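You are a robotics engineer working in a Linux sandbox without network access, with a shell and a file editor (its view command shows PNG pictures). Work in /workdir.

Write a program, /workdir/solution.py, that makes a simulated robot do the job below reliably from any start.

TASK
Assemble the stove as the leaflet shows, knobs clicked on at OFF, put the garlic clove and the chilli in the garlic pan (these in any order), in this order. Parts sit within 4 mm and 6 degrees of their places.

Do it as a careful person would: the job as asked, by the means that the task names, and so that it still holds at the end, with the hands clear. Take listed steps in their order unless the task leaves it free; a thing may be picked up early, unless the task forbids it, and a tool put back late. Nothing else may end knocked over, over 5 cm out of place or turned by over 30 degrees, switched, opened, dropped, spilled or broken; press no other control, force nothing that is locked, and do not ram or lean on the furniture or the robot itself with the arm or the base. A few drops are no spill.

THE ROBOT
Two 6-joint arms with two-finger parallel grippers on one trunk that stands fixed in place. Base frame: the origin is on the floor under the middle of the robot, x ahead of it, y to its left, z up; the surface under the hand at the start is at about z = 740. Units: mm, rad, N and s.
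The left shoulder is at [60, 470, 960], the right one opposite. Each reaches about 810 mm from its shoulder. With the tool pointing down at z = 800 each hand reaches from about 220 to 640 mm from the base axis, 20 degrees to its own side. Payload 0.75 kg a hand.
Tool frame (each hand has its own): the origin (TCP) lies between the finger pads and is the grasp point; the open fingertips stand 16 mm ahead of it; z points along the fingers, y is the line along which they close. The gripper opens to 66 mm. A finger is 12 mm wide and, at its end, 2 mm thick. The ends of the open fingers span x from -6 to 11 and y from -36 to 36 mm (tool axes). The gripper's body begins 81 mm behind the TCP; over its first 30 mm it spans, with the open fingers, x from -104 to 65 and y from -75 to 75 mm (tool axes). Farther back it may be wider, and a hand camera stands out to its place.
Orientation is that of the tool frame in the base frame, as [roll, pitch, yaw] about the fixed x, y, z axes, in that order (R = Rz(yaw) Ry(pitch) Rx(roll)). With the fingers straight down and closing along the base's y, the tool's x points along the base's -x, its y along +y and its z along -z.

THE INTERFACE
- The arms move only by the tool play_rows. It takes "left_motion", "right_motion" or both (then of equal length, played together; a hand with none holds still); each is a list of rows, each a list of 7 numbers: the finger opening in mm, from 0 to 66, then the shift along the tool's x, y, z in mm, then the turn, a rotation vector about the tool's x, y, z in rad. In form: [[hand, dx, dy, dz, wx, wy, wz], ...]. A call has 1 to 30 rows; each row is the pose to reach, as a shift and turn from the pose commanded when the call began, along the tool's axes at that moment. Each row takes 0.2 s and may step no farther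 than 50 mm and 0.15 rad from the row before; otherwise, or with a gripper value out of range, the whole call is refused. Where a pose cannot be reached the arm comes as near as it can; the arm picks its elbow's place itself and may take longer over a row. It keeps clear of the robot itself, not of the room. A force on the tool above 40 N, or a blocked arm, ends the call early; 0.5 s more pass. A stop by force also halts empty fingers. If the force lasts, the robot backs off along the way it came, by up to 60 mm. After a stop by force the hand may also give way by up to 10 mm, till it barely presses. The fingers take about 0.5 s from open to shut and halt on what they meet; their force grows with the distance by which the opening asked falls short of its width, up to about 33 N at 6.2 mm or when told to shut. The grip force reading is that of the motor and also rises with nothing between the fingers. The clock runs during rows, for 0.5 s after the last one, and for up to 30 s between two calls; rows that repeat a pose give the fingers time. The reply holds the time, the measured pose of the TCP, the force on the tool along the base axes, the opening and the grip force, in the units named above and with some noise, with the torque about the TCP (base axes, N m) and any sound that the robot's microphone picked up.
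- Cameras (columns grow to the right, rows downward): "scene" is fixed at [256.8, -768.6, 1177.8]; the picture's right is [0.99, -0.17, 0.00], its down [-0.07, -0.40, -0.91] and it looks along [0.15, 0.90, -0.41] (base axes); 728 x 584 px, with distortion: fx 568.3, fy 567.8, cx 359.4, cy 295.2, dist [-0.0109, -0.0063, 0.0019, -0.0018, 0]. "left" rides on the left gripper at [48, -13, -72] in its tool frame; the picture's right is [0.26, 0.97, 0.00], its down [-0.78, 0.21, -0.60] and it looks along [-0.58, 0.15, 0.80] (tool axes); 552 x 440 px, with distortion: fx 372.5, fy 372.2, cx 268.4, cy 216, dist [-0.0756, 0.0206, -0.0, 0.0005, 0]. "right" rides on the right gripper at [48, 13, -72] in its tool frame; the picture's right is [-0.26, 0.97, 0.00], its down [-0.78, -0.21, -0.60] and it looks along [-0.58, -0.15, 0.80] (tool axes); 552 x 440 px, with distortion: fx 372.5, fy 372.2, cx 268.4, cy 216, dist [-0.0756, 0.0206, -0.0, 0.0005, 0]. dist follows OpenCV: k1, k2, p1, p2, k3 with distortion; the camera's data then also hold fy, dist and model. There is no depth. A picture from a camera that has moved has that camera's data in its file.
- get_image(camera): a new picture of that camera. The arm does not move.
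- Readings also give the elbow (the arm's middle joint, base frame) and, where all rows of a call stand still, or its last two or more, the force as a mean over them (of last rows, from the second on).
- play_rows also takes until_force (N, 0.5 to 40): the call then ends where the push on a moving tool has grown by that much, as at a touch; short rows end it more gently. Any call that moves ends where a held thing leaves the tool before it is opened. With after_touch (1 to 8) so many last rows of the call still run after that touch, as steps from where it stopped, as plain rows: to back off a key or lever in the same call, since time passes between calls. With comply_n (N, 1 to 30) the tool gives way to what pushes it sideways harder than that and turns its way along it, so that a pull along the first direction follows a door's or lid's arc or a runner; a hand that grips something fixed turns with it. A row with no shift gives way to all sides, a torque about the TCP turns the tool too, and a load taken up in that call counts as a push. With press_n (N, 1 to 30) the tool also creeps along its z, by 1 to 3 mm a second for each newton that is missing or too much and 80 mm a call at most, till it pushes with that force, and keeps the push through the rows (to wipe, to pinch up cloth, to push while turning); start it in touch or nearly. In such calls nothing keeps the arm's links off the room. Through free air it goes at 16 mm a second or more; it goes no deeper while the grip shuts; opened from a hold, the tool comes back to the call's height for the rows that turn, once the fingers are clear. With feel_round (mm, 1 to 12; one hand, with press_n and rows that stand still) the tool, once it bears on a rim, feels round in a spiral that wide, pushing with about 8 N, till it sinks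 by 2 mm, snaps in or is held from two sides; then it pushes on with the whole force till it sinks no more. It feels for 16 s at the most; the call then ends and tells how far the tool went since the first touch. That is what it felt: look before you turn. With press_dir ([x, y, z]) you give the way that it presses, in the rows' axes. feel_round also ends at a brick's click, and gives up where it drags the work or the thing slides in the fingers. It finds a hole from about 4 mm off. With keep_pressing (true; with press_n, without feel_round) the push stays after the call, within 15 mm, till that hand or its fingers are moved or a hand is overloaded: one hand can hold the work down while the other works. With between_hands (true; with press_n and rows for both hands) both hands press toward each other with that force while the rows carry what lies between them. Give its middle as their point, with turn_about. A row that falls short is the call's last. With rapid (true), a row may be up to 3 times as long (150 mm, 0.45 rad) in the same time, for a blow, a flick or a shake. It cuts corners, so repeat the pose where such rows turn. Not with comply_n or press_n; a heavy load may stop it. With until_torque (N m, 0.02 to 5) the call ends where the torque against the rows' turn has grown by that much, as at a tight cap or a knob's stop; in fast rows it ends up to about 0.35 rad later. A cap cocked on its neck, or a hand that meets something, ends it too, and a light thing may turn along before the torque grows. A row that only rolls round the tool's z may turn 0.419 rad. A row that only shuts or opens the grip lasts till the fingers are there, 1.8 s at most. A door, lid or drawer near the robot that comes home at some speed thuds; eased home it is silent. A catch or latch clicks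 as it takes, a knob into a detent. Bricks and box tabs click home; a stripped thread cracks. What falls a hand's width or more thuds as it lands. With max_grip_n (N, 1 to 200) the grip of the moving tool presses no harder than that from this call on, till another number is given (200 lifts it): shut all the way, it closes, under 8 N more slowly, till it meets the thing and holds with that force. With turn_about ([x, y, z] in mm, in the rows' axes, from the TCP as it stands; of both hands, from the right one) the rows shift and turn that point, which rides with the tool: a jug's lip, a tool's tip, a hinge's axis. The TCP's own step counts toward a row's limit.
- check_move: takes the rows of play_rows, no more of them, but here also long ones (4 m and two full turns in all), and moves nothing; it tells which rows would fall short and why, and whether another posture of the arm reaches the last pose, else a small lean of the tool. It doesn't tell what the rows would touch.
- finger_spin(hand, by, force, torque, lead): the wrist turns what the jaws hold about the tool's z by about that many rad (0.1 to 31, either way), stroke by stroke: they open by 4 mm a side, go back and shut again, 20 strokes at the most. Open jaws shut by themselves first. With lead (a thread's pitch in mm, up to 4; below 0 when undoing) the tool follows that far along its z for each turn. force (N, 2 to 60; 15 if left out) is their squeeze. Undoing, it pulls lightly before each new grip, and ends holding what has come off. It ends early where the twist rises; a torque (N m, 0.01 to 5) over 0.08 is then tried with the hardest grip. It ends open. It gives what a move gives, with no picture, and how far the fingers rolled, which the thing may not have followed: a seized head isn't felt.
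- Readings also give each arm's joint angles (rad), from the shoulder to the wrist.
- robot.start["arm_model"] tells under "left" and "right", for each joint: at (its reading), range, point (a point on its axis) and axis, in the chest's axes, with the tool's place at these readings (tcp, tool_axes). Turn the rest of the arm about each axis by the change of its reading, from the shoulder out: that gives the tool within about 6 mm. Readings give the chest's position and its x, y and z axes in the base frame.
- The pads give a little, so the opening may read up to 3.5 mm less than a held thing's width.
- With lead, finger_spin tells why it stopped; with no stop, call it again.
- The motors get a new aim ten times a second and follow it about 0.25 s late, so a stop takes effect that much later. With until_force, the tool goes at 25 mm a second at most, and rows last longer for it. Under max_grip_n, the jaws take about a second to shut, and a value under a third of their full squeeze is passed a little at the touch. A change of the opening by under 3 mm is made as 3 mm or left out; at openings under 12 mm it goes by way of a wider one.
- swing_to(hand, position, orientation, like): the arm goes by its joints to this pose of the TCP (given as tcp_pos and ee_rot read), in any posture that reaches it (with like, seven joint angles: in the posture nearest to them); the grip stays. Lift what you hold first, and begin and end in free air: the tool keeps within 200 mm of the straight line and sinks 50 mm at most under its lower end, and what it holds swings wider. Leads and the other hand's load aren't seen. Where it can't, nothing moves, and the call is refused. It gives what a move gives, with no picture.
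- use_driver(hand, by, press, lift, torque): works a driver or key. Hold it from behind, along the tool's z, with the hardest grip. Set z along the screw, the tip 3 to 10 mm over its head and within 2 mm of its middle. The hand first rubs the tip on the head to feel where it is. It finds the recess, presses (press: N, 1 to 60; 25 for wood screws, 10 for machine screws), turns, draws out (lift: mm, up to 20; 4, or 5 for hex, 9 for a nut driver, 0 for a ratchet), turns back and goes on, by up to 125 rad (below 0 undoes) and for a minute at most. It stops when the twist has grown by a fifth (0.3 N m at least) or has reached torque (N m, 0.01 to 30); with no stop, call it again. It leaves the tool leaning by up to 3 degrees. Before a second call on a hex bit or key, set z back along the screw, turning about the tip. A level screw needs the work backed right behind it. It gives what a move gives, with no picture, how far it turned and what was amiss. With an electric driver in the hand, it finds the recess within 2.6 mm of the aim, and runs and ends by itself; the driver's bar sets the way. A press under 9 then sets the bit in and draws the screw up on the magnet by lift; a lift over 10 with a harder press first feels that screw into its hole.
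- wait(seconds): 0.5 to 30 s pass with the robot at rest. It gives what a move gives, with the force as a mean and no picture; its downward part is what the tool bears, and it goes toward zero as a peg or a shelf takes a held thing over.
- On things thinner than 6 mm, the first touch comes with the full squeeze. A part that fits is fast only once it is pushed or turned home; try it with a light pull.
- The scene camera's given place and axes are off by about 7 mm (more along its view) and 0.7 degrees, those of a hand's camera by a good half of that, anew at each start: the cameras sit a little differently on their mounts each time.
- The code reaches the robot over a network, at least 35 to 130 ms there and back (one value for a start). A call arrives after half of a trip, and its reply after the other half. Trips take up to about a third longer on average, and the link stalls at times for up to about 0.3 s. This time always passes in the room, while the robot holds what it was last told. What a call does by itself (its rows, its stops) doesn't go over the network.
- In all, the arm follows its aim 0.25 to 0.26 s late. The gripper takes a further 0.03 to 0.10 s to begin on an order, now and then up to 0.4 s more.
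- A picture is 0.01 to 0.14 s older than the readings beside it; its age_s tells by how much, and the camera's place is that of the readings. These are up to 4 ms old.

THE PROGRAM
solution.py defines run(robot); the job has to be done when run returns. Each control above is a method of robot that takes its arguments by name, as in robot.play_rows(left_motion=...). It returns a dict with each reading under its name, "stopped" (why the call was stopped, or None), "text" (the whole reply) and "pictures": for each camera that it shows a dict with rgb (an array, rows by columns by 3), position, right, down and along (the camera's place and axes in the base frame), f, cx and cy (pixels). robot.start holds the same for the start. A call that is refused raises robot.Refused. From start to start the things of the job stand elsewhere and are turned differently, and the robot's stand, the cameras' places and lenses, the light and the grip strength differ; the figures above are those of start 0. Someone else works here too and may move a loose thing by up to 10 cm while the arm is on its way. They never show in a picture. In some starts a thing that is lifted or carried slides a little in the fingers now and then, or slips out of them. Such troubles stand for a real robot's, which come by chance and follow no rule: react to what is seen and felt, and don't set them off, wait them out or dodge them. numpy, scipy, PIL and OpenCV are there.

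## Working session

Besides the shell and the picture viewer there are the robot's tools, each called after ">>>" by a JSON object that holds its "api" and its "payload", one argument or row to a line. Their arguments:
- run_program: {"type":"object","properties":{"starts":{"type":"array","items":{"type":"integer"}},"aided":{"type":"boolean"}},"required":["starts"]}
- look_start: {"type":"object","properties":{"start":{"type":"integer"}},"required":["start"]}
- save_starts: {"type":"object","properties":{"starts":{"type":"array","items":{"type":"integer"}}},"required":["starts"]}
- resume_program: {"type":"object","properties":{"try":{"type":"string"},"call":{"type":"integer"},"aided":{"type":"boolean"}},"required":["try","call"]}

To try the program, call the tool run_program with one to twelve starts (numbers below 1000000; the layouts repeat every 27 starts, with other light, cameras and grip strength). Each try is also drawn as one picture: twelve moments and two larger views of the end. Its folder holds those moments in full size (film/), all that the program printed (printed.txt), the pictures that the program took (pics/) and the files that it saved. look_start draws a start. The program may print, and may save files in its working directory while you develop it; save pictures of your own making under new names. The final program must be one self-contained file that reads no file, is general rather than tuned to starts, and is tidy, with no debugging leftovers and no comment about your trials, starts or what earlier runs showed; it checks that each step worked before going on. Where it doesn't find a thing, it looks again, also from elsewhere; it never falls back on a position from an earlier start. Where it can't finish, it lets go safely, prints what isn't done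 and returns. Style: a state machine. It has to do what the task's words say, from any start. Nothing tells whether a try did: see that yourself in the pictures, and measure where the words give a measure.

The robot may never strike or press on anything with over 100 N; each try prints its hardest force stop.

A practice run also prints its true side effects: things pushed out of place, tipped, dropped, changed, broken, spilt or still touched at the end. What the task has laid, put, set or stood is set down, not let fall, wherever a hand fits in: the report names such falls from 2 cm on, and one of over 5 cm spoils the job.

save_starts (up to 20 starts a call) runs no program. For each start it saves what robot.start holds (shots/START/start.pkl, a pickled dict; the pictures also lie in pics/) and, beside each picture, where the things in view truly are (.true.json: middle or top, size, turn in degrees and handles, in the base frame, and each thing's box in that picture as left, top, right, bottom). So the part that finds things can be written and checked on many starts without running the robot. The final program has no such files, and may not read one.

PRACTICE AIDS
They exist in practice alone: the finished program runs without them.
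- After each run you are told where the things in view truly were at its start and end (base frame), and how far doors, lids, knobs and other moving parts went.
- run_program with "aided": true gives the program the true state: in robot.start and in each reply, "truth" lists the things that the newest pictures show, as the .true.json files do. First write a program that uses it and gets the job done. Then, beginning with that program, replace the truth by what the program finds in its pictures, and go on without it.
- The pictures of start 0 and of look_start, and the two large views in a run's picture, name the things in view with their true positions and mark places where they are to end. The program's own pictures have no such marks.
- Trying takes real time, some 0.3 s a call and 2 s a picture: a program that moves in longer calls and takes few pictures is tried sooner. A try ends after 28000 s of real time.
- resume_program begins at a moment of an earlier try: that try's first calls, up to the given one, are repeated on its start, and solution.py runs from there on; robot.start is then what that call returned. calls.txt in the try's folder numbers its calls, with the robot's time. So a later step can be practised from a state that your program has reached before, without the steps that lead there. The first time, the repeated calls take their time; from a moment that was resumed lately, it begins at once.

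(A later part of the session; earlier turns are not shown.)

```bash
cd /workdir && cat src/d_arm.py src/e_parts.py
```

```text
# ---------------------------------------------------------------- one arm: its calibration, moves and camera

class Calibration:
    """Where an arm's tool and camera truly are for given joint readings, in the stove's frame."""

    SPREAD = np.r_[0.01, 0.03, 0.03, 0.06, 0.06, 0.06,            # offsets of the joints
                   1e-6, 0.001, 0.002, 0.015, 0.015, 1e-6,        # their give under load
                   30, 30, 4, 0.004, 0.004, 0.1,                  # the arm's foot
                   3.5, 2.5, 4, 0.005, 0.005, 0.005]              # the camera's mount
    JITTER = np.r_[0.3, 0.3, 0.3, 0.002, 0.002, 0.002]

    def __init__(self, side):
        self.side, self.mirror = side, 1 if side == "right" else -1
        self.origin = np.eye(4)
        self.finger_match = None
        self.adopt(np.zeros(len(self.SPREAD)))

    def start_from(self, origin):
        self.origin = origin
        self.adopt(self.errors)

    def adopt(self, errors):
        self.errors = errors
        self.offsets, self.give, foot, mount = errors.reshape(4, 6)
        pivot = shift(*shoulder(self.mirror))
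        self.foot = self.origin @ pivot @ from_vector(foot) @ inverse(pivot)
        self.mount = MOUNTS[self.side] @ from_vector(mount)

    def tool(self, joints):
        return self.foot @ forward(self.mirror, joints + self.offsets + self.give * loads(joints))

    def joints(self, tool):
        true = backward(self.mirror, inverse(self.foot) @ tool)
        return true - self.offsets - self.give * loads(true - self.offsets)

    def solve(self, sightings):
        """Fits all errors to the fingers as seen and to (joints, match) pairs that locate the camera."""
        def weight(match, floor):
            spread = np.linalg.inv(match.information / 4 + 1e-6 * np.eye(6)) + np.diag(floor ** 2)
            return np.linalg.cholesky(np.linalg.inv(spread)).T

        weights = [weight(match, self.JITTER) for _, match in sightings]
        finger_weight = weight(self.finger_match, self.JITTER / 3)

        def misses(scaled):
            self.adopt(scaled * self.SPREAD)
            rows = [scaled, finger_weight @ to_vector(inverse(self.finger_match.pose) @ self.mount)]
            for (joints, match), weights_here in zip(sightings, weights):
                miss = weights_here @ to_vector(inverse(match.pose) @ self.tool(joints) @ self.mount)
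                rows.append(miss / (1 + miss @ miss / 25) ** 0.4)
            return np.concatenate(rows)

        self.adopt(least_squares(misses, self.errors / self.SPREAD, method="lm").x * self.SPREAD)


class Arm:
    """Moves the tool through true poses, allowing for the sag and the friction of the joints."""

    SAG = np.array([0, 2.3, 3.0, 0, 10, 0]) * 1e-3

    def __init__(self, robot, side):
        self.robot, self.side = robot, side
        self.calibration = Calibration(side)
        self.mirror = self.calibration.mirror
        self.drift = np.eye(4)
        self.extra_sag, self.empty_sag = np.zeros(6), np.zeros(6)
        self.friction = np.array([4, 11, 10, 3, 3, 4]) * 1e-3
        self.opening = OPEN
        self.read(robot.start)
        self.command, self.in_step = self.joints - self.sag(self.joints), False

    def read(self, reply):
        pose = shift(*reply[self.side + "_tcp_pos"])
        pose[:3, :3] = Rotation.from_euler("xyz", reply[self.side + "_ee_rot"]).as_matrix()
        self.joints = backward(self.mirror, pose)
        self.width = reply[self.side + "_gripper_width"]
        self.reply = reply

    @property
    def pose(self):
        return self.drift @ self.calibration.tool(self.joints)

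    @property
    def shoulder(self):
        return apply(self.calibration.foot, shoulder(self.mirror))

    def joints_for(self, pose):
        return self.calibration.joints(inverse(self.drift) @ pose)

    def joints_near(self, pose, joints):
        """The posture within the limits that comes nearest to the pose on the way from these joint angles."""
        return np.clip(joints + wrap(self.joints_for(pose) - joints), JOINT_LOW - 0.03, JOINT_HIGH + 0.03)

    def reaches(self, pose):
        return within_limits(self.joints_for(pose))

    def sag(self, joints):
        return self.SAG * loads(joints) + self.extra_sag

    def play(self, commands, **options):
        """Plays joint commands as rows; tells whether all of them were played."""
        steps, last = [], self.command
        for command in commands:
            step = to_vector(inverse(forward(self.mirror, last)) @ forward(self.mirror, command))
            count = int(max(np.linalg.norm(step[:3]) / 42, np.linalg.norm(step[3:]) / 0.13)) + 1
            steps += list(np.linspace(last, command, count + 1)[1:])
            last = command
        for first in range(0, len(steps), 30):
            chunk = steps[first:first + 30]
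            origin = inverse(forward(self.mirror, self.command))
            rows = [[self.opening] + to_vector(origin @ forward(self.mirror, step)).tolist() for step in chunk]
            self.read(self.robot.play_rows(**{self.side + "_motion": rows}, **options))
            self.command = chunk[-1]
            cut_short = self.reply["stopped"] or "out of reach" in self.reply["text"]
            if cut_short or "press_n" in options:
                self.command, self.in_step = self.joints - self.sag(self.joints), False
                return not cut_short
        return True

    def synchronise(self):
        """Makes the commanded pose known again, by a swing to where the arm already is."""
        if not self.in_step:
            command = self.joints - self.sag(self.joints)
            pose = forward(self.mirror, command)
            try:
                self.read(self.robot.swing_to(hand=self.side, position=pose[:3, 3].tolist(),
                                              orientation=Rotation.from_matrix(pose[:3, :3]).as_euler("xyz").tolist()))
            except self.robot.Refused:
                return
            self.command, self.in_step = command, not self.reply["stopped"]

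    def follow(self, poses, free=True, **options):
        """One row for each pose; in free air the sag and friction that show at the end are learnt."""
        resting, ways, commands = self.joints, np.zeros(6), []
        for pose in poses:
            joints = self.joints_near(pose, resting)
            moving = np.abs(joints - resting) > 0.0015
            ways, resting = np.where(moving, np.sign(joints - resting), ways), np.where(moving, joints, resting)
            commands.append(resting - self.sag(resting) + ways * self.friction)
        done = self.play(commands + commands[-1:], **options)
        if done and free:
            miss = self.pose[:3, 3] - poses[-1][:3, 3]
            force = apply(self.calibration.foot, self.reply[self.side + "_contact_force"]) - self.calibration.foot[:3, 3]
            if np.linalg.norm(miss) > 6 and force @ unit(miss) > 9:
                return False
            surprise = np.clip(self.joints - resting, -0.02, 0.02) * np.abs(ways)
            self.extra_sag += 0.4 * surprise
            self.friction = np.clip(self.friction - 0.12 * surprise * ways, 0.001, 0.02)
        return done

    def line(self, start, end, step=30.0):
        change = to_vector(inverse(start) @ end)
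        count = int(max(np.linalg.norm(change[:3]) / step, np.linalg.norm(change[3:]) / (step * 0.004))) + 1
        return [blend(start, end, (k + 1) / count) for k in range(count)]

    def move(self, pose, step=30.0, free=True, **options):
        return self.follow(self.line(self.pose, pose, step), free, **options)

    def settle(self, pose, tolerance=0.8, point=(0, 0, TIPS_Z), tries=5):
        """Moves till this point of the tool lies within the tolerance of where the pose has it."""
        for _ in range(tries):
            if np.linalg.norm(apply(self.pose, point) - apply(pose, point)) < tolerance:
                break
            if not self.move(pose, 15.0):
                return False
        return True

    def grip(self, opening, force=200.0):
        """Opens or shuts the fingers with the arm at rest."""
        if self.opening > 0:
            self.empty_sag = self.extra_sag.copy()
        self.opening, self.extra_sag = float(opening), self.empty_sag.copy()
        return self.play([self.joints - self.sag(self.joints)] * 4, max_grip_n=force)

    def picture(self):
        """A new picture, with the joint readings that belong to it."""
        picture = self.robot.get_image(camera=self.side)["pictures"][self.side]
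        tool = given_pose(picture) @ inverse(self.given_mount)
        self.joints = backward(self.mirror, tool)
        return picture

    @property
    def given_mount(self):
        start = self.robot.start
        tool = shift(*start[self.side + "_tcp_pos"])
        tool[:3, :3] = Rotation.from_euler("xyz", start[self.side + "_ee_rot"]).as_matrix()
        return inverse(tool) @ given_pose(start["pictures"][self.side])

    def view(self, picture, joints):
        tool = self.drift @ self.calibration.tool(joints)
        return View(picture, tool @ self.calibration.mount).without(
            apply(tool, hull) for hull in finger_pair(FINGER_HULL, self.width))


def given_pose(picture):
    pose = shift(*picture["position"])
    axes = np.array([picture["right"], picture["down"], picture["along"]]).T
    pose[:3, :3] = Rotation.from_matrix(axes).as_matrix()
    return pose


# ---------------------------------------------------------------- the kinds of parts

class Solid:
    """An upright block with rounded corners, or a ring if it is hollow, in its owner's frame."""

    def __init__(self, top, radius=0.0, half=(0, 0), at=(0, 0), hollow=-np.inf):
        self.top, self.radius, self.half, self.at, self.hollow = top, radius, np.array(half), np.array(at), hollow

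    def distance(self, points):
        plan = points[:, :2] - self.at
        beyond = np.abs(plan) - self.half
        aside = np.linalg.norm(np.maximum(beyond, 0), axis=1) + np.minimum(beyond.max(1), 0) - self.radius
        return np.maximum(np.maximum(aside, self.hollow - np.linalg.norm(plan, axis=1)), points[:, 2] - self.top)

    def corners(self):
        ways = apply(turn(z=np.pi / 16), circle(1, 0))
        plan = ways * self.radius + np.sign(ways) * np.r_[self.half, 0] + np.r_[self.at, 0]
        if self.half.any():
            plan = path(plan, step=25, closed=True).points
        return np.r_[plan, plan + [0, 0, self.top]]


def pinch(point, past, tilt=0.0, slope=0.0):
    """Tool pose that pinches across y at a point, with the fingertips that far past it.

    The fingers lean by tilt about the line of closing, and that line rises toward -y by slope.
    """
    return shift(*point) @ turn(x=-slope) @ turn(y=tilt) @ DOWN @ shift(-PADS_X, 0, past - TIPS_Z)


def pinches(point, lowest, headings, tilts):
    """Level pinches round a point whose fingertips reach down to the height lowest."""
    return [shift(*point) @ turn(z=way) @ pinch((0, 0, 0), (point[2] - lowest - 5 * abs(np.sin(tilt))) / np.cos(tilt), tilt)
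            for way in headings for tilt in tilts]


def rim_pinches(radius, height, past, slope, bearings, tilts):
    """Pinches on a sloping wall, with the hand either way round."""
    return [turn(z=bearing - np.pi / 2) @ pinch((0, radius, height), past, tilt, slope)
            @ shift(PADS_X) @ turn(z=flip) @ shift(-PADS_X)
            for bearing in bearings for tilt in tilts for flip in (0, np.pi)]


def slope_of(held):
    """By how much a held thing is turned about the tool's x out of its upright pose."""
    return np.arctan2(held[1, 2], -held[2, 2])


def sloped(held, slope):
    """The held pose after the thing has rocked on the pads to this slope."""
    rocking = np.copysign(slope, slope_of(held)) - slope_of(held)
    return shift(z=5) @ turn(x=rocking) @ shift(z=-5) @ held


ROUND = np.arange(24) * np.pi / 12
BOTH_WAYS = (0, np.pi)
TILTS = (0, -0.15, 0.15, -0.3, 0.3, -0.45, -0.58)


class Kind:
    """What a sort of part looks like, the room that it takes and how it is held.

    A mark is the part of its edges that tells the heading of an otherwise round thing; slack is by how many
    mm its outline may differ from the model, and hue bounds the ratios of red to green and to blue on it.
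    """

    def __init__(self, name, edges, solids, grasps, width, gape, period=0.0, mark=None, slack=0.4, hue=None,
                 contrast=0.03, force=200.0, levels=(TRAY_Z, TOP_Z), hang=None):
        self.name, self.body, self.mark, self.solids, self.grasps = name, edges, mark, solids, grasps
        self.width, self.gape, self.period, self.slack, self.hue, self.force = width, gape, period, slack, hue, force
        self.contrast, self.levels, self.hang, self.edges = contrast, levels, hang, edges + mark if mark else edges
        self.corners = np.concatenate([solid.corners() for solid in solids])
        self.radius = np.linalg.norm(self.corners[:, :2], axis=1).max()
        self.height = self.corners[:, 2].max()

    def reaches(self, view, pose, miss):
        """How many pixels to seek for the edges, round by round, if the pose may be that many mm off."""
        scale = view.lens[0, 0] / np.linalg.norm(view.pose[:3, 3] - pose[:3, 3])
        last = max(2.0, self.slack * scale / 0.6)
        return np.geomspace(max(miss * scale, 2 * last), last, 4)

    def refine(self, view, pose, spread):
        spread = np.array(spread) * [1, 1, 1, 1, 1, 1 if self.period else 1e-3]
        return view.fit(self.edges, pose, spread, self.reaches(view, pose, 1.5 * spread[0]))

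    def merit(self, view, match, share=0.77):
        """From 0 to 1: how sure it is that the match shows such a thing, of which that share should be in view."""
        seen, found = match.shares(slice(len(self.body.points)), self.contrast)
        if self.hue and seen > 0:
            red, green, blue = view.colours(apply(match.pose, self.body.points)).T + 8
            ratios = np.median([red / green, red / blue], axis=1) if len(red) else np.zeros(2)
            if np.any(ratios < self.hue[0]) or np.any(ratios > self.hue[1]):
                return 0.0
        return found * min(1.0, 0.5 + 0.5 * seen / share) * (seen > 0.15)

    def marked(self, match):
        """From 0 to 1: how sure the heading of the match is."""
        seen, found = match.shares(slice(len(self.body.points), None), 0.08)
        return found * min(1.0, 2 * seen) if self.mark else 1.0

    def candidates(self, view, centre, radius):
        """Things of this kind that seem to stand about centre, the best first."""
        size = np.linalg.norm(self.body.points[:, :2], axis=1).max()
        cell = float(np.clip(size / 18, 1.3, 3.0))
        yaws = np.arange(0, self.period, min(0.2, 2.2 * cell / self.radius)) if self.period else [0.0]
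        sparse = self.edges[::max(1, len(self.edges.points) // 90) | 1]
        things = []
        for pose in view.search(sparse, centre, radius, yaws, cell, 4, 0.5):
            match = self.refine(view, pose, (4, 4, 1.5, 0.01, 0.01, 0.15))
            if self.mark and self.merit(view, match) > 0.4:
                foot = match.pose[:3, 3]
                turned = [self.refine(view, upright(*foot, heading(guess)), (2, 2, 1, 0.01, 0.01, 0.15))
                          for guess in view.search(self.mark, foot, cell, yaws, cell, 3, 0.4)]
                match = max(turned + [match], key=lambda each: self.marked(each) + self.merit(view, each))
            things.append(Thing(self, match.pose, self.merit(view, match), self.marked(match) > 0.55))
        return sorted(things, key=Thing.rank, reverse=True)

    def near(self, view, frame, pose, spread, tries=120):
        """The thing that the view shows about this pose, which may be off by the spread along the frame's axes."""
        edges, reaches = self.edges.at(inverse(frame) @ pose), self.reaches(view, pose, 3.5)
        starts = np.random.default_rng(0).normal(size=(tries, 6)) * np.linspace(0, 3, tries)[:, None] ** 0.5
        best, most = None, -np.inf
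        for count, start in enumerate(starts):
            match = view.fit(edges, frame, spread, reaches, start * spread)
            strain = np.linalg.norm(to_vector(inverse(frame) @ match.pose) / spread)
            match.pose = match.pose @ inverse(frame) @ pose
            thing = Thing(self, match.pose, self.merit(view, match, 0.4), self.marked(match) > 0.5)
            if thing.rank() - 0.02 * strain > most:
                best, most = thing, thing.rank() - 0.02 * strain
            if best.headed and best.merit > 0.92 - 0.002 * count:
                break
        return best


class Thing:
    """A part that has been seen: how sure that is, whether its heading is known and which step it serves."""

    def __init__(self, kind, pose, merit=1.0, headed=True):
        self.kind, self.pose, self.merit, self.headed = kind, pose, merit, headed
        self.step = None

    def rank(self):
        return self.merit + 0.2 * self.headed

    def distance(self, points):
        local = apply(inverse(self.pose), points)
        return np.min([solid.distance(local) for solid in self.kind.solids], axis=0)

    def hulls(self):
        return [apply(self.pose, solid.corners()) for solid in self.kind.solids]

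    def clashes(self, other):
        """Whether the two claim the same place."""
        here, there = self.pose[:3, 3], other.pose[:3, 3]
        middles = np.array([here + [0, 0, 9], there + [0, 0, 9]])
        return abs(here[2] - there[2]) < 10 and min(np.linalg.norm(here - there) - 18, other.distance(middles)[0],
                                                    self.distance(middles)[1]) < 0


def head(name, crown, spigot, bore):
    edges = (ring(bore, 43.5, DARK, count=20) + ring(spigot - 1.4, 43.5, count=36) + ring(crown, 36.6)
             + ring(spigot, 37, outward=1, up=0, count=36) + ring(crown, 25.5, outward=1, up=-0.2))
    return Kind(name, edges, [Solid(43.5, crown)], pinches((0, 0, 31), 23, ROUND, TILTS), 2 * crown, OPEN)


def cap(name, radius, shoulder_z, foot_z, *top):
    edges = joined([ring(radius, shoulder_z, WARM, -1, 0.35, 60), ring(radius - 0.1, foot_z, WARM, 1, -0.05, 60), *top])
    return Kind(name, edges, [Solid(11, radius)], pinches((0, 0, 4), 1, ROUND, TILTS), 2 * radius, OPEN,
                slack=0.6, hue=((1.0, 1.4), (2.0, 30)), contrast=0.08)


def food(name, outline, half_length, hue, contrast):
    return Kind(name, rounded(outline, 9, WARM), [Solid(18, 10, (half_length - 10, 0))],
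                pinches((-4, 0, 9), 2.5, BOTH_WAYS, TILTS), 19, 36, 2 * np.pi, slack=2.0, hue=hue, contrast=contrast, force=5.0)


def support_edges():
    arms = []
    for k in range(8):
        inner, outer = (51, 126) if k % 2 else (34.4, 90)
        lines = [path([(inner, 1.8), (inner, -1.8)], 33.6, DARK, face=(1, 0, 0.3))]
        for side in (1, -1):
            lines += [path([(inner + 1, 1.8 * side), (outer - 8, 1.8 * side)], 33.6, side, 5.5, (0, -side, 0.3)),
                      path([(inner + 1, 1.8 * side), (outer - 14, 1.8 * side)], 24.1, side, 5.5, (0, side, 0))]
            if k % 2 == 0:
                lines.append(rod((88.3, 8 * side, 3), (88.3, 80 * side, 3), 2.7, DARK, 8))
        arms.append(joined(lines).at(turn(z=k * np.pi / 4)))
    return joined(arms)


def handle_edges():
    core = np.array([(97, 4.1, 41), (125, 5.3, 47.2), (160, 6.5, 53), (205, 5.8, 60)])
    sides = path(core[::-1], step=6) + path(core * [1, -1, 1], step=6)
    return Edges(sides.points, sides.directions, COLD, girths=-3.1)


SPOON_SIDE = np.array([(-109.4, 2.9, 3), (-105, 7.2, 4), (20, 7.3, 4), (31.5, 8.3, 4), (41, 12.4, 3), (53.3, 18, 3),
                       (67.5, 21.8, 3), (82, 22.6, 3), (94.6, 20.2, 3), (104.8, 12.8, 3), (110, 4.2, 3)])

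BOWL = Kind("drip bowl", ring(75.8, 25.5, count=72) + ring(32.7, 2.5, count=48)
            + ring(50.7, 2.5, outward=-0.7, up=0.7, count=48) + ring(76, 17.5, outward=1, up=-0.1, count=48),
            [Solid(27, 76, hollow=55)], rim_pinches(71.8, 21.0, 10, 0.77, ROUND, (0, -0.3, 0.3)), 8, 18,
            hang=0.925)
LARGE_HEAD, SMALL_HEAD = head("large burner head", 28, 21.3, 8.1), head("small burner head", 22, 15.5, 6.6)
LARGE_CAP = cap("large burner cap", 28.6, 9.4, 0)
SMALL_CAP = cap("small burner cap", 22.8, 7.6, -1.2, ring(13, 9.7, count=20))
SUPPORT = Kind("pan support", support_edges(), [Solid(34, half=(91, 91))],
               [turn(z=way) @ grasp for way in ROUND[::6] for grasp in pinches((43, 0, 29), 20, BOTH_WAYS, TILTS)],
               4, 28, np.pi / 2)
KNOB = Kind("stove knob", rounded_ring(19.2, 2.3, 4.7, DARK, 40)[np.abs(circle(1, 0, 40)[:, 1]) > 0.4]
            + path(rectangle(15.5, 4.1), 25, LIGHT, 4.0, closed=True),
            [Solid(8, 19), Solid(25, 2, (15, 4))], pinches((0, 0, 17), 9, BOTH_WAYS, TILTS), 11, 30, 2 * np.pi,
            path(rectangle(7, 1.55), 25, LIGHT, 2.0, closed=True).at(shift(9)), slack=0.7, contrast=0.06)
SPOON = Kind("stirring spoon", rounded(np.r_[SPOON_SIDE * [1, -1, 1], SPOON_SIDE[::-1]], 6, WARM, 5),
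             [Solid(11, 7.5, (102, 0)), Solid(11, 22, (8, 0), (80, 0))],
             [grasp for x in (8, -25, -55, -80) for grasp in pinches((x, 0, 5), 1, BOTH_WAYS, TILTS)], 14, 28, 2 * np.pi,
             slack=0.9, hue=((1.1, 1.5), (2.2, 8)), contrast=0.1, levels=(TRAY_Z + 8, GRATE_Z))
PAN = Kind("garlic pan", ring(85.9, 35.3, count=72) + ring(80.8, 35, count=60),
           [Solid(38, 87, hollow=66), Solid(61, 10, (62, 0), (145, 0))],
           rim_pinches(78.5, 25, 12, 0.5, ROUND[2:-1], (0, -0.25, 0.25, -0.5, 0.5)), 5, 26, 2 * np.pi,
           handle_edges(), slack=0.8, levels=(TABLE_Z, GRATE_Z))
GARLIC = food("garlic clove", [(-18, 4, 3), (-14.4, -4.3, 5), (-8.2, -8.9, 8), (-1, -10.5, 8), (7.2, -7.4, 6), (13.3, -1.2, 3),
                               (17.8, 6.3, 1), (8.1, 7.8, 4), (-2, 9.4, 7), (-12, 10, 6)], 18, ((0.9, 1.0), (1.45, 2.6)), 0.04)
CHILLI = food("chilli", [(-28.1, 2.8, 5), (-25.1, -3.1, 7), (-19.1, -7.2, 8), (-7.9, -9, 8), (3.9, -8, 7), (17.1, -3.7, 4),
                         (29.7, 4.6, 1), (15, 5.6, 3.5), (-2, 6.6, 7), (-21.2, 9.7, 8), (-26, 8, 6)], 30, ((2.0, 2.0), (30, 30)), 0.25)
```

```bash
cd /workdir && cat src/f_scene.py src/g_setup.py src/h_plan.py
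```

```text
# ---------------------------------------------------------------- what stands where, and ways round it

def box_points(xs, ys, zs):
    return np.array(list(itertools.product(xs, ys, zs)), float)


HAND_BODY = np.r_[box_points((-30, 0, 33), np.linspace(-78, 78, 9), (-76, -105)),
                  box_points((47, 68), (-28, 0, 28), (-70, -97)),
                  box_points((-112, -85, -55), (-30, 0, 30), (-95, -140)),
                  box_points((-35, 35), (-35, 35), (-140, -180, -220))]
FINGER_BODY = np.array([(-2, 1, 14), (8, 1, 14), (3, 3, 14), (-8, 2, 0), (12, 2, 0), (3, 10, 0), (-15, 3, -20),
                        (16, 3, -20), (3, 19, -20), (-24, 4, -42), (28, 4, -42), (-20, 27, -42), (26, 27, -42)], float)


def on_stove(point):
    return abs(point[0]) < HALF_DEPTH and abs(point[1]) < HALF_WIDTH


class Scene:
    """The things seen so far, in the stove's frame."""

    BODY = Solid(TOP_Z, half=(HALF_DEPTH, HALF_WIDTH))
    SPINDLE = Solid(TOP_Z + 11, 3, at=(SPINDLE_X, SIDE_Y))
    PEDESTAL = Solid(868, half=(185, 900))

    def __init__(self):
        self.things = []
        self.to_base = np.eye(4)

    def add(self, new):
        """Takes a thing in unless a surer one holds its place."""
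        rivals = [thing for thing in self.things if thing.clashes(new)]
        if all(thing.step is None and thing.rank() < new.rank() for thing in rivals):
            self.things = [thing for thing in self.things if thing not in rivals] + [new]

    def distance(self, points, but=None):
        """How far each point is from the table, the stove and all known things but one."""
        folded = np.c_[points[:, 0], np.abs(points[:, 1]), points[:, 2]]
        in_well = np.linalg.norm(folded[:, :2] - [BURNER_X, SIDE_Y], axis=1) < 55
        distances = [points[:, 2] - TABLE_Z - 1, self.BODY.distance(points) + 20 * in_well,
                     self.SPINDLE.distance(folded), self.PEDESTAL.distance(apply(self.to_base, points))]
        low, high = points.min(0) - 40, points.max(0) + 40
        for thing in self.things:
            middle, size = thing.pose[:3, 3], thing.kind.radius + thing.kind.height
            if thing is not but and np.all(middle + size > low) and np.all(middle - size < high):
                distances.append(thing.distance(points))
        return np.min(distances, axis=0)

    def room(self, tools, points, but=None):
        """The least room round these points of the tool frame at any of these poses."""
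        return self.distance(np.concatenate([apply(tool, points) for tool in tools]), but).min()


def fingers(opening):
    return np.concatenate(finger_pair(FINGER_BODY, opening))


def hand(opening):
    return np.r_[HAND_BODY, fingers(opening)]


def aimed(arm, target, distance, swing, pitch, row=-0.2):
    """Tool pose that shows the target from that far off, at that height in the picture."""
    toward = np.asarray(target) - arm.shoulder
    tool = turn(z=np.arctan2(toward[1], toward[0]) + swing) @ turn(y=-pitch) @ DOWN
    return moved(tool, target - apply(tool @ arm.calibration.mount, distance * unit(np.array([0, row, 1]))))


def viewpoint(arm, scene, target, distance, swing=0.0, pitch=-0.35):
    """The free and reachable pose for a look at the target that comes nearest to this swing and pitch."""
    choices = itertools.product((0, -0.4, 0.4, -0.8, 0.8), np.arange(-0.6, 0.95, 0.1), (1, 1.2, 1.45, 1.75, 0.85))
    for more, tilt, scale in sorted(choices, key=lambda c: abs(c[0]) + 1.5 * abs(c[1] - pitch) + 2 * abs(c[2] - 1)):
        pose = aimed(arm, target, distance * scale, swing + more, tilt)
        if arm.reaches(pose) and pose[2, 3] > TABLE_Z + 85 and scene.room([pose], hand(OPEN)) > 30:
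            return pose
    return None


def route(arm, scene, goal, load=None, pace=1.0):
    """Poses that lead to the goal: up as far as need be, across by the joints, and down."""
    start, points = arm.pose, hand(max(arm.width, arm.opening))
    if load:
        points = np.r_[points, apply(inverse(start) @ load.pose, load.kind.corners)]
    best, most = None, -np.inf
    for height in min(start[2, 3], goal[2, 3]) + np.arange(0, 260, 12):
        ends = [moved(pose, (0, 0, max(0.0, height - pose[2, 3]))) for pose in (start, goal)]
        first, last = arm.joints_near(ends[0], arm.joints), arm.joints_near(ends[1], arm.joints_for(goal))
        count = int(np.max(np.abs(last - first) / [0.07, 0.08, 0.1, 0.12, 0.12, 0.13]) / pace) + 2
        across = [arm.drift @ arm.calibration.tool(joints) for joints in np.linspace(first, last, count)]
        room = scene.room(across, points, load)
        if room > most:
            best, most = across, room
        if room >= 22:
            break
    return arm.line(start, best[0], 22 * pace)[:-1] + best + arm.line(best[-1], goal, 20 * pace)


# ---------------------------------------------------------------- finding the stove and calibrating the arms on it

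def match_fingers(pictures, side):
    """The camera's pose in the tool frame, from the outline of the open fingers in several pictures."""
    brightest = dict(pictures[0], rgb=np.max([picture["rgb"] for picture in pictures], axis=0))
    return View(brightest, MOUNTS[side]).locate(finger_edges(OPEN), (3.5, 2.5, 4, 0.004, 0.004, 0.004), (35, 25, 16, 8, 4, 2))


def locate_roughly(view, stove):
    """Locates the camera in the stove's frame, given a rough pose of the stove."""
    view = copy.copy(view)
    view.pose = inverse(stove) @ view.pose
    return view.locate(STOVE, (20, 20, 15, 0.08, 0.08, 0.08), (30, 20, 12, 6, 3, 2))


def evidence(match):
    return match.seen * (match.found - 0.5)


def find_stove(views):
    """The stove's pose that the views agree on best, or None."""
    best, least = None, 0.2
    for view in views:
        eye, along = view.pose[:3, 3], view.pose[:3, 2]
        middle = eye + along * (TOP_Z - eye[2]) / along[2]
        for stove in view.search(STOVE[::2], (middle[0], middle[1], 0), 330, np.arange(-0.4, 0.41, 0.1), 7, 6, 0.15):
            total = sum(max(0, evidence(locate_roughly(other, stove))) for other in views)
            if total > least:
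                best, least = stove, total
    return best


def sight_stove(view, trusted):
    """Locates the camera by the bare stove, or gives None; unless its pose is trusted, the stove is sought."""
    if trusted:
        match = view.locate(STOVE, (5, 5, 5, 0.02, 0.02, 0.02), (12, 6, 3, 2))
    else:
        stoves = [np.eye(4)] + view.search(STOVE[::2], (0, 0, 0), 70, (-0.08, 0, 0.08), 6, 3, 0.1)
        match = max((locate_roughly(view, stove) for stove in stoves), key=evidence)
    return match if match.seen > 0.1 and match.found > 0.7 else None


def calibrate(arm, shots):
    """Fits the arm's calibration to (picture, joints) pairs; tells how many of them show the stove."""
    arm.calibration.finger_match = match_fingers([picture for picture, _ in shots], arm.side)
    for trusted in (False, True):
        matches = [(joints, sight_stove(arm.view(picture, joints), trusted)) for picture, joints in shots]
        sightings = [(joints, match) for joints, match in matches if match]
        arm.calibration.solve(sightings)
    return len(sightings)


CALIBRATION_VIEWS = {
    "left": [((35, -130), 260, 0.7, -0.2), ((-60, -130), 230, -0.5, -0.5), ((20, -130), 230, 0.0, 0.35),
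             ((0, 0), 300, -1.2, -0.1), ((35, 130), 250, 1.2, -0.3), ((35, 130), 250, -0.3, 0.4),
             ((-40, 130), 280, 0.0, -0.6)],
    "right": [((-40, -170), 330, 0.0, 0.1), ((-100, -190), 230, 0.5, 0.3), ((20, -170), 300, -0.6, 0.4),
              ((-90, -200), 220, -0.3, 0.6), ((0, -160), 350, 0.9, 0.2), ((-120, -220), 260, 0.0, -0.2),
              ((35, -150), 300, 0.2, 0.75)]}


# ---------------------------------------------------------------- the leaflet's steps, and who carries what

class Place:
    """Where a part is set down. It engages from the height entry on; it is let go at the height gap, or in touch."""

    def __init__(self, pose, entry=0.0, gap=None, clicks=False, tolerance=3.0, angle=0.075):
        self.pose, self.entry, self.gap, self.clicks = pose, entry, gap, clicks
        self.tolerance, self.angle = tolerance, angle

    def equals(self, kind):
        """All poses of such a part that count as this one."""
        period = kind.period or ROUND[1]
        return [self.pose @ turn(z=yaw) for yaw in np.arange(0, 2 * np.pi - 0.01, period)]

    def holds(self, thing):
        twist = wrap(heading(thing.pose) - heading(self.pose), thing.kind.period) if thing.kind.period else 0.0
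        return (np.linalg.norm(thing.pose[:3, 3] - self.pose[:3, 3]) < self.tolerance
                and np.hypot(twist, lean(thing.pose)) < self.angle)


class Step:
    """One part to be brought to one of its places, if need be by way of a depot that both arms reach."""

    def __init__(self, name, kind, places, depots=()):
        self.name, self.kind, self.places, self.depots = name, kind, places, depots
        self.thing, self.done, self.tries = None, False, 0


def loose(x, y, z, yaws=(0.0,), gap=None):
    return [Place(upright(x, y, z, yaw), gap=gap, tolerance=14.0, angle=np.inf) for yaw in yaws]


def leaflet():
    """The steps in their order. The food is laid ready on the stove before the pan's handle bars the way."""
    def burner(side, z, yaw=0.0):
        return upright(BURNER_X, side * SIDE_Y, z, yaw)

    sides = {LARGE: "large", SMALL: "small"}
    panel = loose(-102, -195, TOP_Z)
    steps = [Step(f"drip bowl in the {name} well", BOWL, [Place(burner(side, BOWL_Z), 18, gap=13.5)],
                  loose(-122, -203, TOP_Z)) for side, name in sides.items()]
    steps += [Step(f"{kind.name} on its jet", kind, [Place(burner(side, HEAD_Z), TOP_Z - HEAD_Z)], panel)
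              for side, kind in ((LARGE, LARGE_HEAD), (SMALL, SMALL_HEAD))]
    steps += [Step(f"{kind.name} on its head", kind, [Place(burner(side, CAP_Z), 7)], panel)
              for side, kind in ((LARGE, LARGE_CAP), (SMALL, SMALL_CAP))]
    steps += [Step(f"pan support over the {name} burner", SUPPORT, [Place(burner(side, TOP_Z), 6)])
              for side, name in sides.items()]
    steps += [Step(f"knob on the {name} burner's spindle", KNOB,
                   [Place(upright(SPINDLE_X, side * SIDE_Y, TOP_Z + 1), 10, clicks=True)],
                   loose(-102, -200, TOP_Z, ROUND)) for side, name in sides.items()]
    steps.append(Step("spoon in its rest", SPOON, [Place(upright(0, 0, TOP_Z + 2), 7)],
                      loose(-30, -160, GRATE_Z, [np.pi / 2])))
    steps += [Step(f"{kind.name} laid ready", kind, loose(x, y, TOP_Z, (yaw, yaw + np.pi), gap=1.0))
              for kind, x, y, yaw in ((GARLIC, -118, -180, 0.5), (CHILLI, -100, -218, 0.3))]
    steps.append(Step("pan on the small burner", PAN, [Place(burner(SMALL, GRATE_Z, np.radians(-125)))],
                      loose(BURNER_X, -SIDE_Y, GRATE_Z, ROUND)))
    steps += [Step(f"{kind.name} in the pan", kind,
                   [Place(burner(SMALL, GRATE_Z + 3, yaw) @ shift(0, aside), gap=1.0, tolerance=30.0, angle=np.inf)
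                    for yaw in ROUND for aside in (-22, 22)])
              for kind in (GARLIC, CHILLI)]
    return steps


BACK = 45.0
AWKWARD = 3.5


class Move:
    """An arm, its grasp in the thing's frame, and the place and pose that it brings the thing to."""

    def __init__(self, cost, arm, grasp, place, goal):
        self.cost, self.arm, self.grasp, self.place, self.goal = cost, arm, grasp, place, goal


def effort(arm, scene, thing, pose, grasp):
    """How awkward it is to hold the thing so at this pose; infinite if the arm can't."""
    tool = pose @ grasp
    tools = [tool, tool @ shift(z=-BACK / 2), tool @ shift(z=-BACK)]
    postures = np.array([arm.joints_for(each) for each in (tool, tools[-1], moved(tool, (0, 0, 60)))])
    if not all(within_limits(joints) for joints in postures) or np.ptp(postures[:, 5]) > 2:
        return np.inf
    there = Thing(thing.kind, pose)
    body = min(scene.room(tools, HAND_BODY, thing), there.distance(apply(tool, HAND_BODY)).min())
    tips = scene.room(tools, fingers(thing.kind.gape), thing)
    if body < 7 or tips < 0:
        return np.inf
    margin = np.minimum(postures - JOINT_LOW, JOINT_HIGH - postures).min()
    return (lean(tool @ DOWN) + 0.06 / (margin + 0.06) + 0.08 * np.abs(postures[0, [3, 5]]).sum() + 8 / body
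            + 0.004 * np.linalg.norm(grasp[:2, 3]) * (thing.kind is SPOON))


def best_move(arm, scene, thing, start, places):
    """The least awkward way for this arm to bring the thing from start to one of the places, or None."""
    picks = sorted(((effort(arm, scene, thing, start, grasp), k) for k, grasp in enumerate(thing.kind.grasps)))
    goals = [(place, goal) for place in places for goal in place.equals(thing.kind)
             if scene.room([goal], thing.kind.corners + [0, 0, 4], thing) > 0 or len(places) == 1]
    best = None
    for rank, (cost, k) in enumerate(picks):
        if cost == np.inf or best and (cost > best.cost - 0.2 or rank * len(goals) > 250):
            break
        grasp = thing.kind.grasps[k]
        for place, goal in goals:
            total = cost + effort(arm, scene, thing, moved(goal, (0, 0, place.gap or 0)), grasp)
            if total < (best.cost if best else np.inf):
                best = Move(total, arm, grasp, place, goal)
    return best


def plan(arms, scene, step, thing):
    """The next move for the step: straight to its place, or to a depot from which the left arm goes on."""
    moves = [best_move(arm, scene, thing, thing.pose, step.places) for arm in arms]
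    if not any(move and move.cost < AWKWARD for move in moves):
        for depot in step.depots:
            onward = best_move(arms[0], scene, thing, depot.pose, step.places)
            for arm in arms if onward else ():
                move = best_move(arm, scene, thing, thing.pose, [depot])
                if move:
                    move.cost = max(move.cost, onward.cost) + 0.5
                    moves.append(move)
    return min(filter(None, moves), key=lambda move: move.cost, default=None)
```

```bash
cd /workdir && cat src/i_job.py dev/log.py dev/trace.py dev/lenient.py
```

```text
# ---------------------------------------------------------------- the job

class State(enum.Enum):
    CALIBRATE, SURVEY, PLAN, SEEK, APPROACH, GRASP, CARRY, SET_DOWN, RELEASE, CHECK, RECOVER, REVIEW, FINISH = range(13)


class Stopped(Exception):
    """A move in free air was cut short."""


SURVEY_SPOTS = {"right": [(-110, -370), (-110, -520), (30, -530), (30, -380), (170, -380), (170, -530)],
                "left": [(0, 380), (200, 380), (280, 0), (280, -170)]}
TRAY_KINDS = (BOWL, LARGE_HEAD, SMALL_HEAD, LARGE_CAP, SMALL_CAP, KNOB, SPOON, GARLIC, CHILLI)
SURE, LIKELY = 0.7, 0.6
HOVER = 24.0
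MOST_TRIES = 9


class Job:
    """The state machine: each state is a method that returns the next state."""

    def __init__(self, robot):
        self.robot = robot
        self.arms = [Arm(robot, "left"), Arm(robot, "right")]
        self.scene = Scene()
        self.steps = leaflet()
        self.arm = None
        self.step = self.move = self.held = None
        self.surveys = self.reviews = 0

    def run(self):
        state = State.CALIBRATE
        while state:
            try:
                state = getattr(self, state.name.lower())()
            except (Stopped, self.robot.Refused):
                state = State.RECOVER if state not in (State.CALIBRATE, State.FINISH) else None

    # ---- moving and looking

    def park(self):
        arm = self.arm
        if arm:
            home = arm.calibration.foot @ upright(330, -arm.mirror * 430, 950) @ DOWN
            self.travel(arm, home)
            self.arm = None

    def travel(self, arm, goal):
        """Brings the arm to the goal, the other one being out of the way."""
        if self.arm is not arm:
            self.park()
            self.arm = arm
        arm.synchronise()
        arm.drift = np.eye(4)
        load = self.load() if self.held is not None else None
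        if not arm.follow(route(arm, self.scene, goal, load, 0.6 if load else 1.0)):
            raise Stopped

    def load(self):
        self.step.thing.pose = self.arm.pose @ self.held
        return self.step.thing

    def look(self):
        """A view from the working arm, whose own pose is corrected by the stove where that shows."""
        arm = self.arm
        view = arm.view(arm.picture(), arm.joints)
        if self.held is not None:
            self.load()
        bare = view.without(hull for thing in self.scene.things if thing.pose[2, 3] > TRAY_Z + 25
                            for hull in thing.hulls())
        near = np.linalg.norm(LETTERING.points - view.pose[:3, 3], axis=1) < 190
        match = bare.locate(STOVE + LETTERING[near], (0.8, 0.8, 0.6, 0.003, 0.003, 0.003), (6, 4, 2.5, 2))
        if match.visible.sum() > 25 and match.found > 0.75:
            arm.drift = match.pose @ inverse(view.pose) @ arm.drift
            view.pose = match.pose
        return view

    def look_at(self, target, distance, swing=0.0, arms=None):
        """A view of the target from whichever arm can take it, or None."""
        for arm in arms or sorted(self.arms, key=lambda arm: np.linalg.norm(arm.shoulder - target)):
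            pose = viewpoint(arm, self.scene, np.array(target, float), distance, swing)
            if pose is not None:
                arm.opening = OPEN
                self.travel(arm, pose)
                return self.look()
        return None

    def note_things(self, view, kinds, centre, radius):
        """Adds to the scene what the view shows of these kinds, on the table or on the stove."""
        for kind in kinds:
            for level in kind.levels:
                for thing in kind.candidates(view, (centre[0], centre[1], level), radius):
                    if thing.merit > LIKELY and on_stove(thing.pose[:3, 3]) == (level > TRAY_Z + 25):
                        self.scene.add(thing)

    def track(self, view, thing, tilt=0.01):
        """The thing as this view shows it near its known pose, or None."""
        kind = thing.kind
        spread = (2.5, 2.5, 1.5, tilt, tilt, min(0.1, 3 / kind.radius) if kind.period else 1e-4)
        sights = [kind.near(view, thing.pose, thing.pose, spread, 40)]
        if sights[0].merit < 0.85 or not sights[0].headed:
            sights += kind.candidates(view, thing.pose[:3, 3], 25)
        best = max(sights, key=Thing.rank)
        return best if best.merit > LIKELY else None

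    def sight_load(self):
        """Measures how the thing lies in the fingers; tells whether it was seen there."""
        view, kind, tool = self.look(), self.step.kind, self.arm.pose
        spread = (2, 1.5, 2.5, 0.05, 0.06, 0.04) if kind.hang else (2.5, 1, 2, 0.012, 0.05, 0.015)
        sight = kind.near(view, tool, tool @ self.held, spread)
        if sight.merit > SURE:
            self.held = inverse(tool) @ sight.pose
        return sight.merit > SURE

    def holding(self):
        return self.arm.opening == 0 and self.arm.width > max(0.8, self.step.kind.width - 8)

    def resting(self):
        """The held thing's pose in the tool frame once its place bears it; one that hangs is levelled by that."""
        if self.step.kind.hang:
            return sloped(self.held, slope_of(inverse(self.move.grasp)))
        return self.held

    def over_goal(self, height):
        return moved(self.move.goal, (0, 0, height)) @ inverse(self.resting())

    def height(self):
        return (self.arm.pose @ self.resting())[2, 3] - self.move.goal[2, 3]

    def bring(self, height, tolerance=None):
        """Moves the held thing to this height over its goal; gives the height at which it then is."""
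        arm, tool = self.arm, self.over_goal(height)
        if not (arm.settle(tool, tolerance, self.held[:3, 3]) if tolerance else arm.move(tool, 5.0, free=False)):
            raise Stopped
        return self.height()

    def push(self, force, **options):
        """Presses straight down with the force."""
        arm = self.arm
        down = arm.pose[:3, :3].T @ [0, 0, -1]
        arm.play([arm.command] * 10, press_n=force, press_dir=down.tolist(), **options)
        return self.height()

    def let_go(self):
        """Opens the fingers and draws them clear."""
        arm = self.arm
        arm.grip(self.step.kind.gape)
        self.held = None
        if not arm.move(arm.pose @ shift(z=-BACK), 9.0):
            raise Stopped

    # ---- the states

    def calibrate(self):
        left, right = self.arms
        shots = {arm: [(self.robot.start["pictures"][arm.side], arm.joints)] for arm in self.arms}
        for arm in self.arms:
            arm.synchronise()
        right.move(shift(330, -330, 1000) @ DOWN)
        stove = None
        for count, (x, y) in enumerate(itertools.product((400, 300, 520), (150, 330))):
            left.move(aimed(left, np.array([x, y, TOP_Z]), 320, 0.4, -0.2))
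            shots[left].append((left.picture(), left.joints))
            stove = find_stove([left.view(*shot) for shot in shots[left]]) if count else None
            if stove is not None:
                break
        else:
            return State.FINISH
        origin, self.scene.to_base = inverse(stove), stove
        for arm in self.arms:
            arm.calibration.start_from(origin)
            for (x, y), distance, swing, pitch in CALIBRATION_VIEWS[arm.side]:
                pose = viewpoint(arm, self.scene, np.array([x, y, TOP_Z]), distance, swing, pitch)
                if pose is not None:
                    self.travel(arm, pose)
                    shots[arm].append((arm.picture(), arm.joints))
            if calibrate(arm, shots[arm]) < 4:
                return State.FINISH
            origin = arm.calibration.foot
        return State.SURVEY

    def survey(self):
        swing, scale = (0.0, 0.5, -0.5, 0.9)[self.surveys % 4], 1 + 0.12 * (self.surveys % 3)
        self.surveys += 1
        wanted = {step.kind for step in leaflet()}
        for arm in self.arms[::-1]:
            for x, y in SURVEY_SPOTS[arm.side]:
                view = self.look_at((x * scale, y * scale, TRAY_Z), 280 * scale, swing, [arm])
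                kinds = [kind for kind in wanted if (kind in TRAY_KINDS) == (arm.side == "right") or self.surveys > 1]
                if view:
                    self.note_things(view, kinds, (x * scale, y * scale), 190)
        return State.PLAN

    def plan(self):
        step = self.step = next((step for step in self.steps if not step.done), None)
        if step is None:
            return State.REVIEW
        step.tries += 1
        if step.tries > MOST_TRIES:
            return State.FINISH
        if step.thing:
            choice = [step.thing]
        else:
            wanted = sum(other.kind is step.kind and not other.done for other in self.steps)
            free = [thing for thing in self.scene.things if thing.kind is step.kind
                    and (thing.step is None or thing.kind.force < 10)]
            choice = sorted(free, key=Thing.rank)[-1 if step.kind.force < 10 else -wanted:]
        if not choice:
            return State.SURVEY
        moves = {thing: plan(self.arms, self.scene, step, thing) for thing in choice if thing.headed}
        step.thing = min(choice, key=lambda thing: moves[thing].cost if moves.get(thing) else np.inf)
        step.thing.step, self.move = step, moves.get(step.thing)
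        return State.APPROACH if self.move else State.SEEK

    def seek(self):
        """Looks for the step's thing round its last place, from several sides."""
        step, lost = self.step, self.step.thing
        self.scene.things.remove(lost)
        step.thing, centre = None, lost.pose[:3, 3]
        known = list(self.scene.things)
        for swing in np.roll([0, 0.7, -0.7, 1.3], step.tries):
            view = self.look_at(centre, 270 + step.kind.radius / 2, swing)
            if view:
                self.note_things(view, [step.kind], centre, 150)
            fresh = [thing for thing in self.scene.things if thing not in known and thing.headed and thing.merit > SURE]
            if fresh:
                step.thing = max(fresh, key=Thing.rank)
                break
        return State.PLAN

    def approach(self):
        arm, thing = self.move.arm, self.step.thing
        arm.opening = thing.kind.gape
        self.travel(arm, thing.pose @ self.move.grasp @ shift(z=-BACK))
        sight = self.track(self.look(), thing)
        if sight is None or not sight.headed:
            return State.SEEK
        change = np.linalg.norm(apply(sight.pose, thing.kind.corners) - apply(thing.pose, thing.kind.corners), axis=1)
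        thing.pose = sight.pose
        return State.GRASP if change.max() < 14 else State.PLAN

    def grasp(self):
        arm, thing = self.arm, self.step.thing
        tool = thing.pose @ self.move.grasp
        if not (arm.settle(tool @ shift(z=-24), 1.5) and arm.move(tool, 6.0, free=False)):
            raise Stopped
        if np.linalg.norm(arm.pose[:3, 3] - tool[:3, 3]) > 1.2:
            arm.move(tool, 6.0, free=False)
        arm.grip(0, thing.kind.force)
        if not self.holding() or arm.width > thing.kind.width + 6:
            self.let_go()
            return State.PLAN
        self.held = inverse(arm.pose) @ thing.pose
        self.held[1, 3] = inverse(self.move.grasp)[1, 3]
        return State.CARRY

    def carry(self):
        arm, place = self.arm, self.move.place
        if not arm.move(moved(arm.pose, (0, 0, 20)), 5.0):
            raise Stopped
        if self.step.kind.hang:
            self.held = sloped(self.held, self.step.kind.hang)
        self.travel(arm, self.over_goal(place.entry + HOVER))
        self.sight_load()
        return State.SET_DOWN if self.holding() else State.RECOVER

    def set_down(self):
        place = self.move.place
        self.bring(max(place.entry, place.gap or 0) + 7, 1.5)
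        if place.entry:
            self.sight_load()
        self.bring(max(place.entry, place.gap or 0) + 4, 0.7)
        if place.gap is not None:
            self.bring(place.gap)
            return State.RELEASE
        for aim in np.r_[np.arange(place.entry - 2, 3, -6), 0, -3, -6, -9]:
            height = self.bring(aim)
            if height - aim > 2.2:
                break
        if height > 3.5 and place.entry:
            height = self.push(10, feel_round=4)
        if place.clicks:
            self.push(25)
        return State.RELEASE

    def release(self):
        pose = self.arm.pose @ self.resting()
        self.step.thing.pose = upright(pose[0, 3], pose[1, 3], self.move.goal[2, 3], heading(pose))
        self.let_go()
        return State.CHECK

    def check(self):
        step, thing = self.step, self.step.thing
        for swing in (0.0, 0.8, -0.8):
            view = self.look_at(thing.pose[:3, 3], 190 + thing.kind.radius / 2, swing, [self.arm])
            sight = view and self.track(view, thing, 0.05 if self.move.place.entry else 0.01)
            if sight:
                break
        else:
            return State.SEEK
        thing.pose = sight.pose
        step.done = any(place.holds(thing) for place in step.places)
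        return State.PLAN

    def recover(self):
        """After a stop: a thing still held is set down anew, a lost one is sought."""
        self.step.tries += 1
        if self.step.tries > MOST_TRIES:
            return State.FINISH
        if self.held is not None and self.holding():
            return State.CARRY
        if self.held is not None:
            self.load()
        self.let_go()
        return State.SEEK if self.step.thing else State.PLAN

    def review(self):
        return State.FINISH

    def finish(self):
        if self.held is not None:
            self.let_go()
        self.park()
        undone = [step.name for step in self.steps if not step.done]
        print("Not done: " + "; ".join(undone) if undone else "All done.")
        return None


def run(robot):
    Job(robot).run()


# ================= development harness
import pickle, time, traceback
np.set_printoptions(precision=1, suppress=True, linewidth=200)
LOG = []; OUT = open("out.txt", "w")
def note(*a): print(*a, file=OUT, flush=True)
class Proxy:
    def __init__(s, robot): s.r = robot; s.start = robot.start; s.Refused = robot.Refused; s.n = 0; s.truth = robot.start.get("truth"); s.clock = 0
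    def __getattr__(s, name):
        def call(**kw):
            s.n += 1
            o = getattr(s.r, name)(**kw); s.truth = o.get("truth") or s.truth; s.clock = o.get("clock", s.clock)
            LOG.append(dict(t="call", n=s.n, name=name, kw=kw, o={k: v for k, v in o.items() if k != "pictures"}))
            for p in o.get("pictures", {}).values(): p["n"] = s.n
            if o.get("stopped") or "press_n" in kw or "sound" in o.get("text", "") or "out of reach" in o.get("text", ""):
                note("  #%d" % s.n, name, "STOP" if o.get("stopped") else "", [l[:230] for l in o["text"].split("\n") if "out of" in l or not l.startswith(("left", "right", "chest", "clock", "truth", "stops so"))])
            return o
        return call
_view = Arm.view
def _logged_view(self, picture, joints):
    v = _view(self, picture, joints); v.n = picture.get("n", 0)
    LOG.append(dict(t="view", n=v.n, side=self.side, pose=v.pose, mount=self.calibration.mount, width=self.width, joints=joints, foot=self.calibration.foot))
    return v
Arm.view = _logged_view
def dev(main, robot):
    global ROBOT
    ROBOT = Proxy(robot); t0 = time.process_time()
    try: main(ROBOT)
    except Exception: note(traceback.format_exc()); print("CRASH", traceback.format_exc()[-300:])
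    finally: note("cpu", round(time.process_time() - t0)); pickle.dump(LOG, open("log.pkl", "wb"))
def P(T, ref=None):
    p = T[:3, 3] - (ref[:3, 3] if ref is not None else 0); t = np.degrees(T[:2, 2])
    return "(%.1f %.1f %.1f|%.1f %.1f %.0f)" % (*p, *t, np.degrees(wrap(heading(T) - (heading(ref) if ref is not None else 0))))
STOVE_T = []
def true_of(thing):
    out = []
    for t in ROBOT.truth or []:
        if t["name"] == "table stove body" and not STOVE_T: STOVE_T.append(upright(*t["centre"][:2], 0, np.radians(t["yaw"] + 90)))
    for t in ROBOT.truth or []:
        if STOVE_T and t["name"] == ("pan" if thing.kind is PAN else thing.kind.name):
            p = apply(inverse(STOVE_T[0]), t.get("centre", t.get("top"))); out.append((np.linalg.norm(p - thing.pose[:3, 3]), "T(%.0f %.0f %.0f|%.0f)" % (*p, t["yaw"] - np.degrees(heading(STOVE_T[0])))))
    return min(out)[1] if out else ""
def wrapm(name, after):
    f = getattr(Job, name)
    def g(self, *a, **k):
        n = ROBOT.n + 1
        try: r = f(self, *a, **k)
        except (Stopped, ROBOT.Refused) as e: note("#%d" % n, name, "EXC", repr(e)[:200]); raise
        after(self, n, r, *a); return r
    setattr(Job, name, g)
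def snap(self, tag, thing=None):
    LOG.append(dict(t="mark", n=ROBOT.n, tag=tag, kind=thing.kind.name if thing else None, pose=thing.pose.copy() if thing else None, held=self.held))
SNAPS = {}
def _plan(self, n, r):
    m = self.move
    if r is State.APPROACH: note("#%d t=%.0f PLAN %s try %d %s cost %.1f tilt %.0f from %s to %s" % (ROBOT.n, ROBOT.clock, self.step.name, self.step.tries, m.arm.side, m.cost, np.degrees(lean(self.step.thing.pose @ m.grasp @ DOWN)), P(self.step.thing.pose), P(m.goal)))
    else: note("#%d PLAN ->" % ROBOT.n, r, self.step and self.step.name)
wrapm("plan", _plan)
wrapm("survey", lambda s, n, r: note("SURVEY", "; ".join("%s %.2f%s %s" % (t.kind.name, t.merit, "" if t.headed else "?", P(t.pose)) for t in s.scene.things)))
wrapm("calibrate", lambda s, n, r: [note("CAL", a.side, a.calibration.errors[:6] * 1e3, a.calibration.errors[18:21], P(inverse(a.calibration.foot))) for a in s.arms])
def _look(s, n, v):
    [e for e in LOG if e["t"] == "view"][-1].update(pose=v.pose); s._d = "d%s" % (s.arm.pose[:3, 3] - s.arm.calibration.tool(s.arm.joints)[:3, 3]); true_of(Thing(BOWL, np.eye(4)))
wrapm("look", _look)
_near = Kind.near
def near(self, view, frame, pose, spread, *a):
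    r = _near(self, view, frame, pose, spread, *a); LOG.append(dict(t="near", n=view.n, kind=self.name, frame=frame, pose=pose, spread=spread, out=r.pose, merit=r.merit)); SNAPS["m"] = r.merit; return r
Kind.near = near
def _track(s, n, r, view, thing, *a):
    note("   #%d track" % ROBOT.n, s._d, "%.2f%s %s was %s" % (r.merit, "" if r.headed else "?", P(r.pose), P(thing.pose, r.pose)) if r else "NONE " + P(thing.pose), true_of(thing)); snap(s, "track", r or thing)
wrapm("track", _track)
wrapm("sight_load", lambda s, n, r: (note("   #%d load" % ROBOT.n, s._d, "%.2f" % SNAPS["m"], "" if r else "UNSEEN", "slid", P(s.move.grasp @ s.held), "at", P(s.load().pose), true_of(s.step.thing), "w", s.arm.width), snap(s, "load", s.step.thing)))
wrapm("grasp", lambda s, n, r: note("   #%d grasp" % ROBOT.n, r.name, "w", s.arm.width, s.arm.reply[s.arm.side + "_grasp_force"], P(s.move.grasp @ s.held) if s.held is not None else ""))
wrapm("bring", lambda s, n, r, h, *a: note("     #%d bring %.0f:" % (ROBOT.n, h), P(s.arm.pose @ s.resting(), s.move.goal), s.arm.reply[s.arm.side + "_contact_force"]))
wrapm("push", lambda s, n, r, h, *a: note("     #%d push %.0f:" % (ROBOT.n, h), P(s.arm.pose @ s.resting(), s.move.goal), s.arm.reply[s.arm.side + "_contact_force"]))
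wrapm("check", lambda s, n, r: note("   CHECK", "done" if s.step.done else r.name))
for _n in ("seek", "recover", "review"): wrapm(_n, lambda s, n, r, _n=_n: note("#%d" % n, _n.upper(), r.name, s.step and s.step.thing and P(s.step.thing.pose)))
for _n in ("travel",): wrapm(_n, lambda *a: None)
def main(robot):
    job = Job(robot); tweak(job); job.run()
def tweak(job): pass
def run(robot): dev(main, robot)
_check = Job.check
def _lenient(self):
    r = _check(self)
    if self.move.place in self.step.places: self.step.done = True; return State.PLAN
    return r
Job.check = _lenient
MOST_TRIES = 4
def tweak(job): job.steps = [job.steps[k] for k in STEPS]
STEPS = [0, 1, 6, 7, 8, 9, 10, 13]
```

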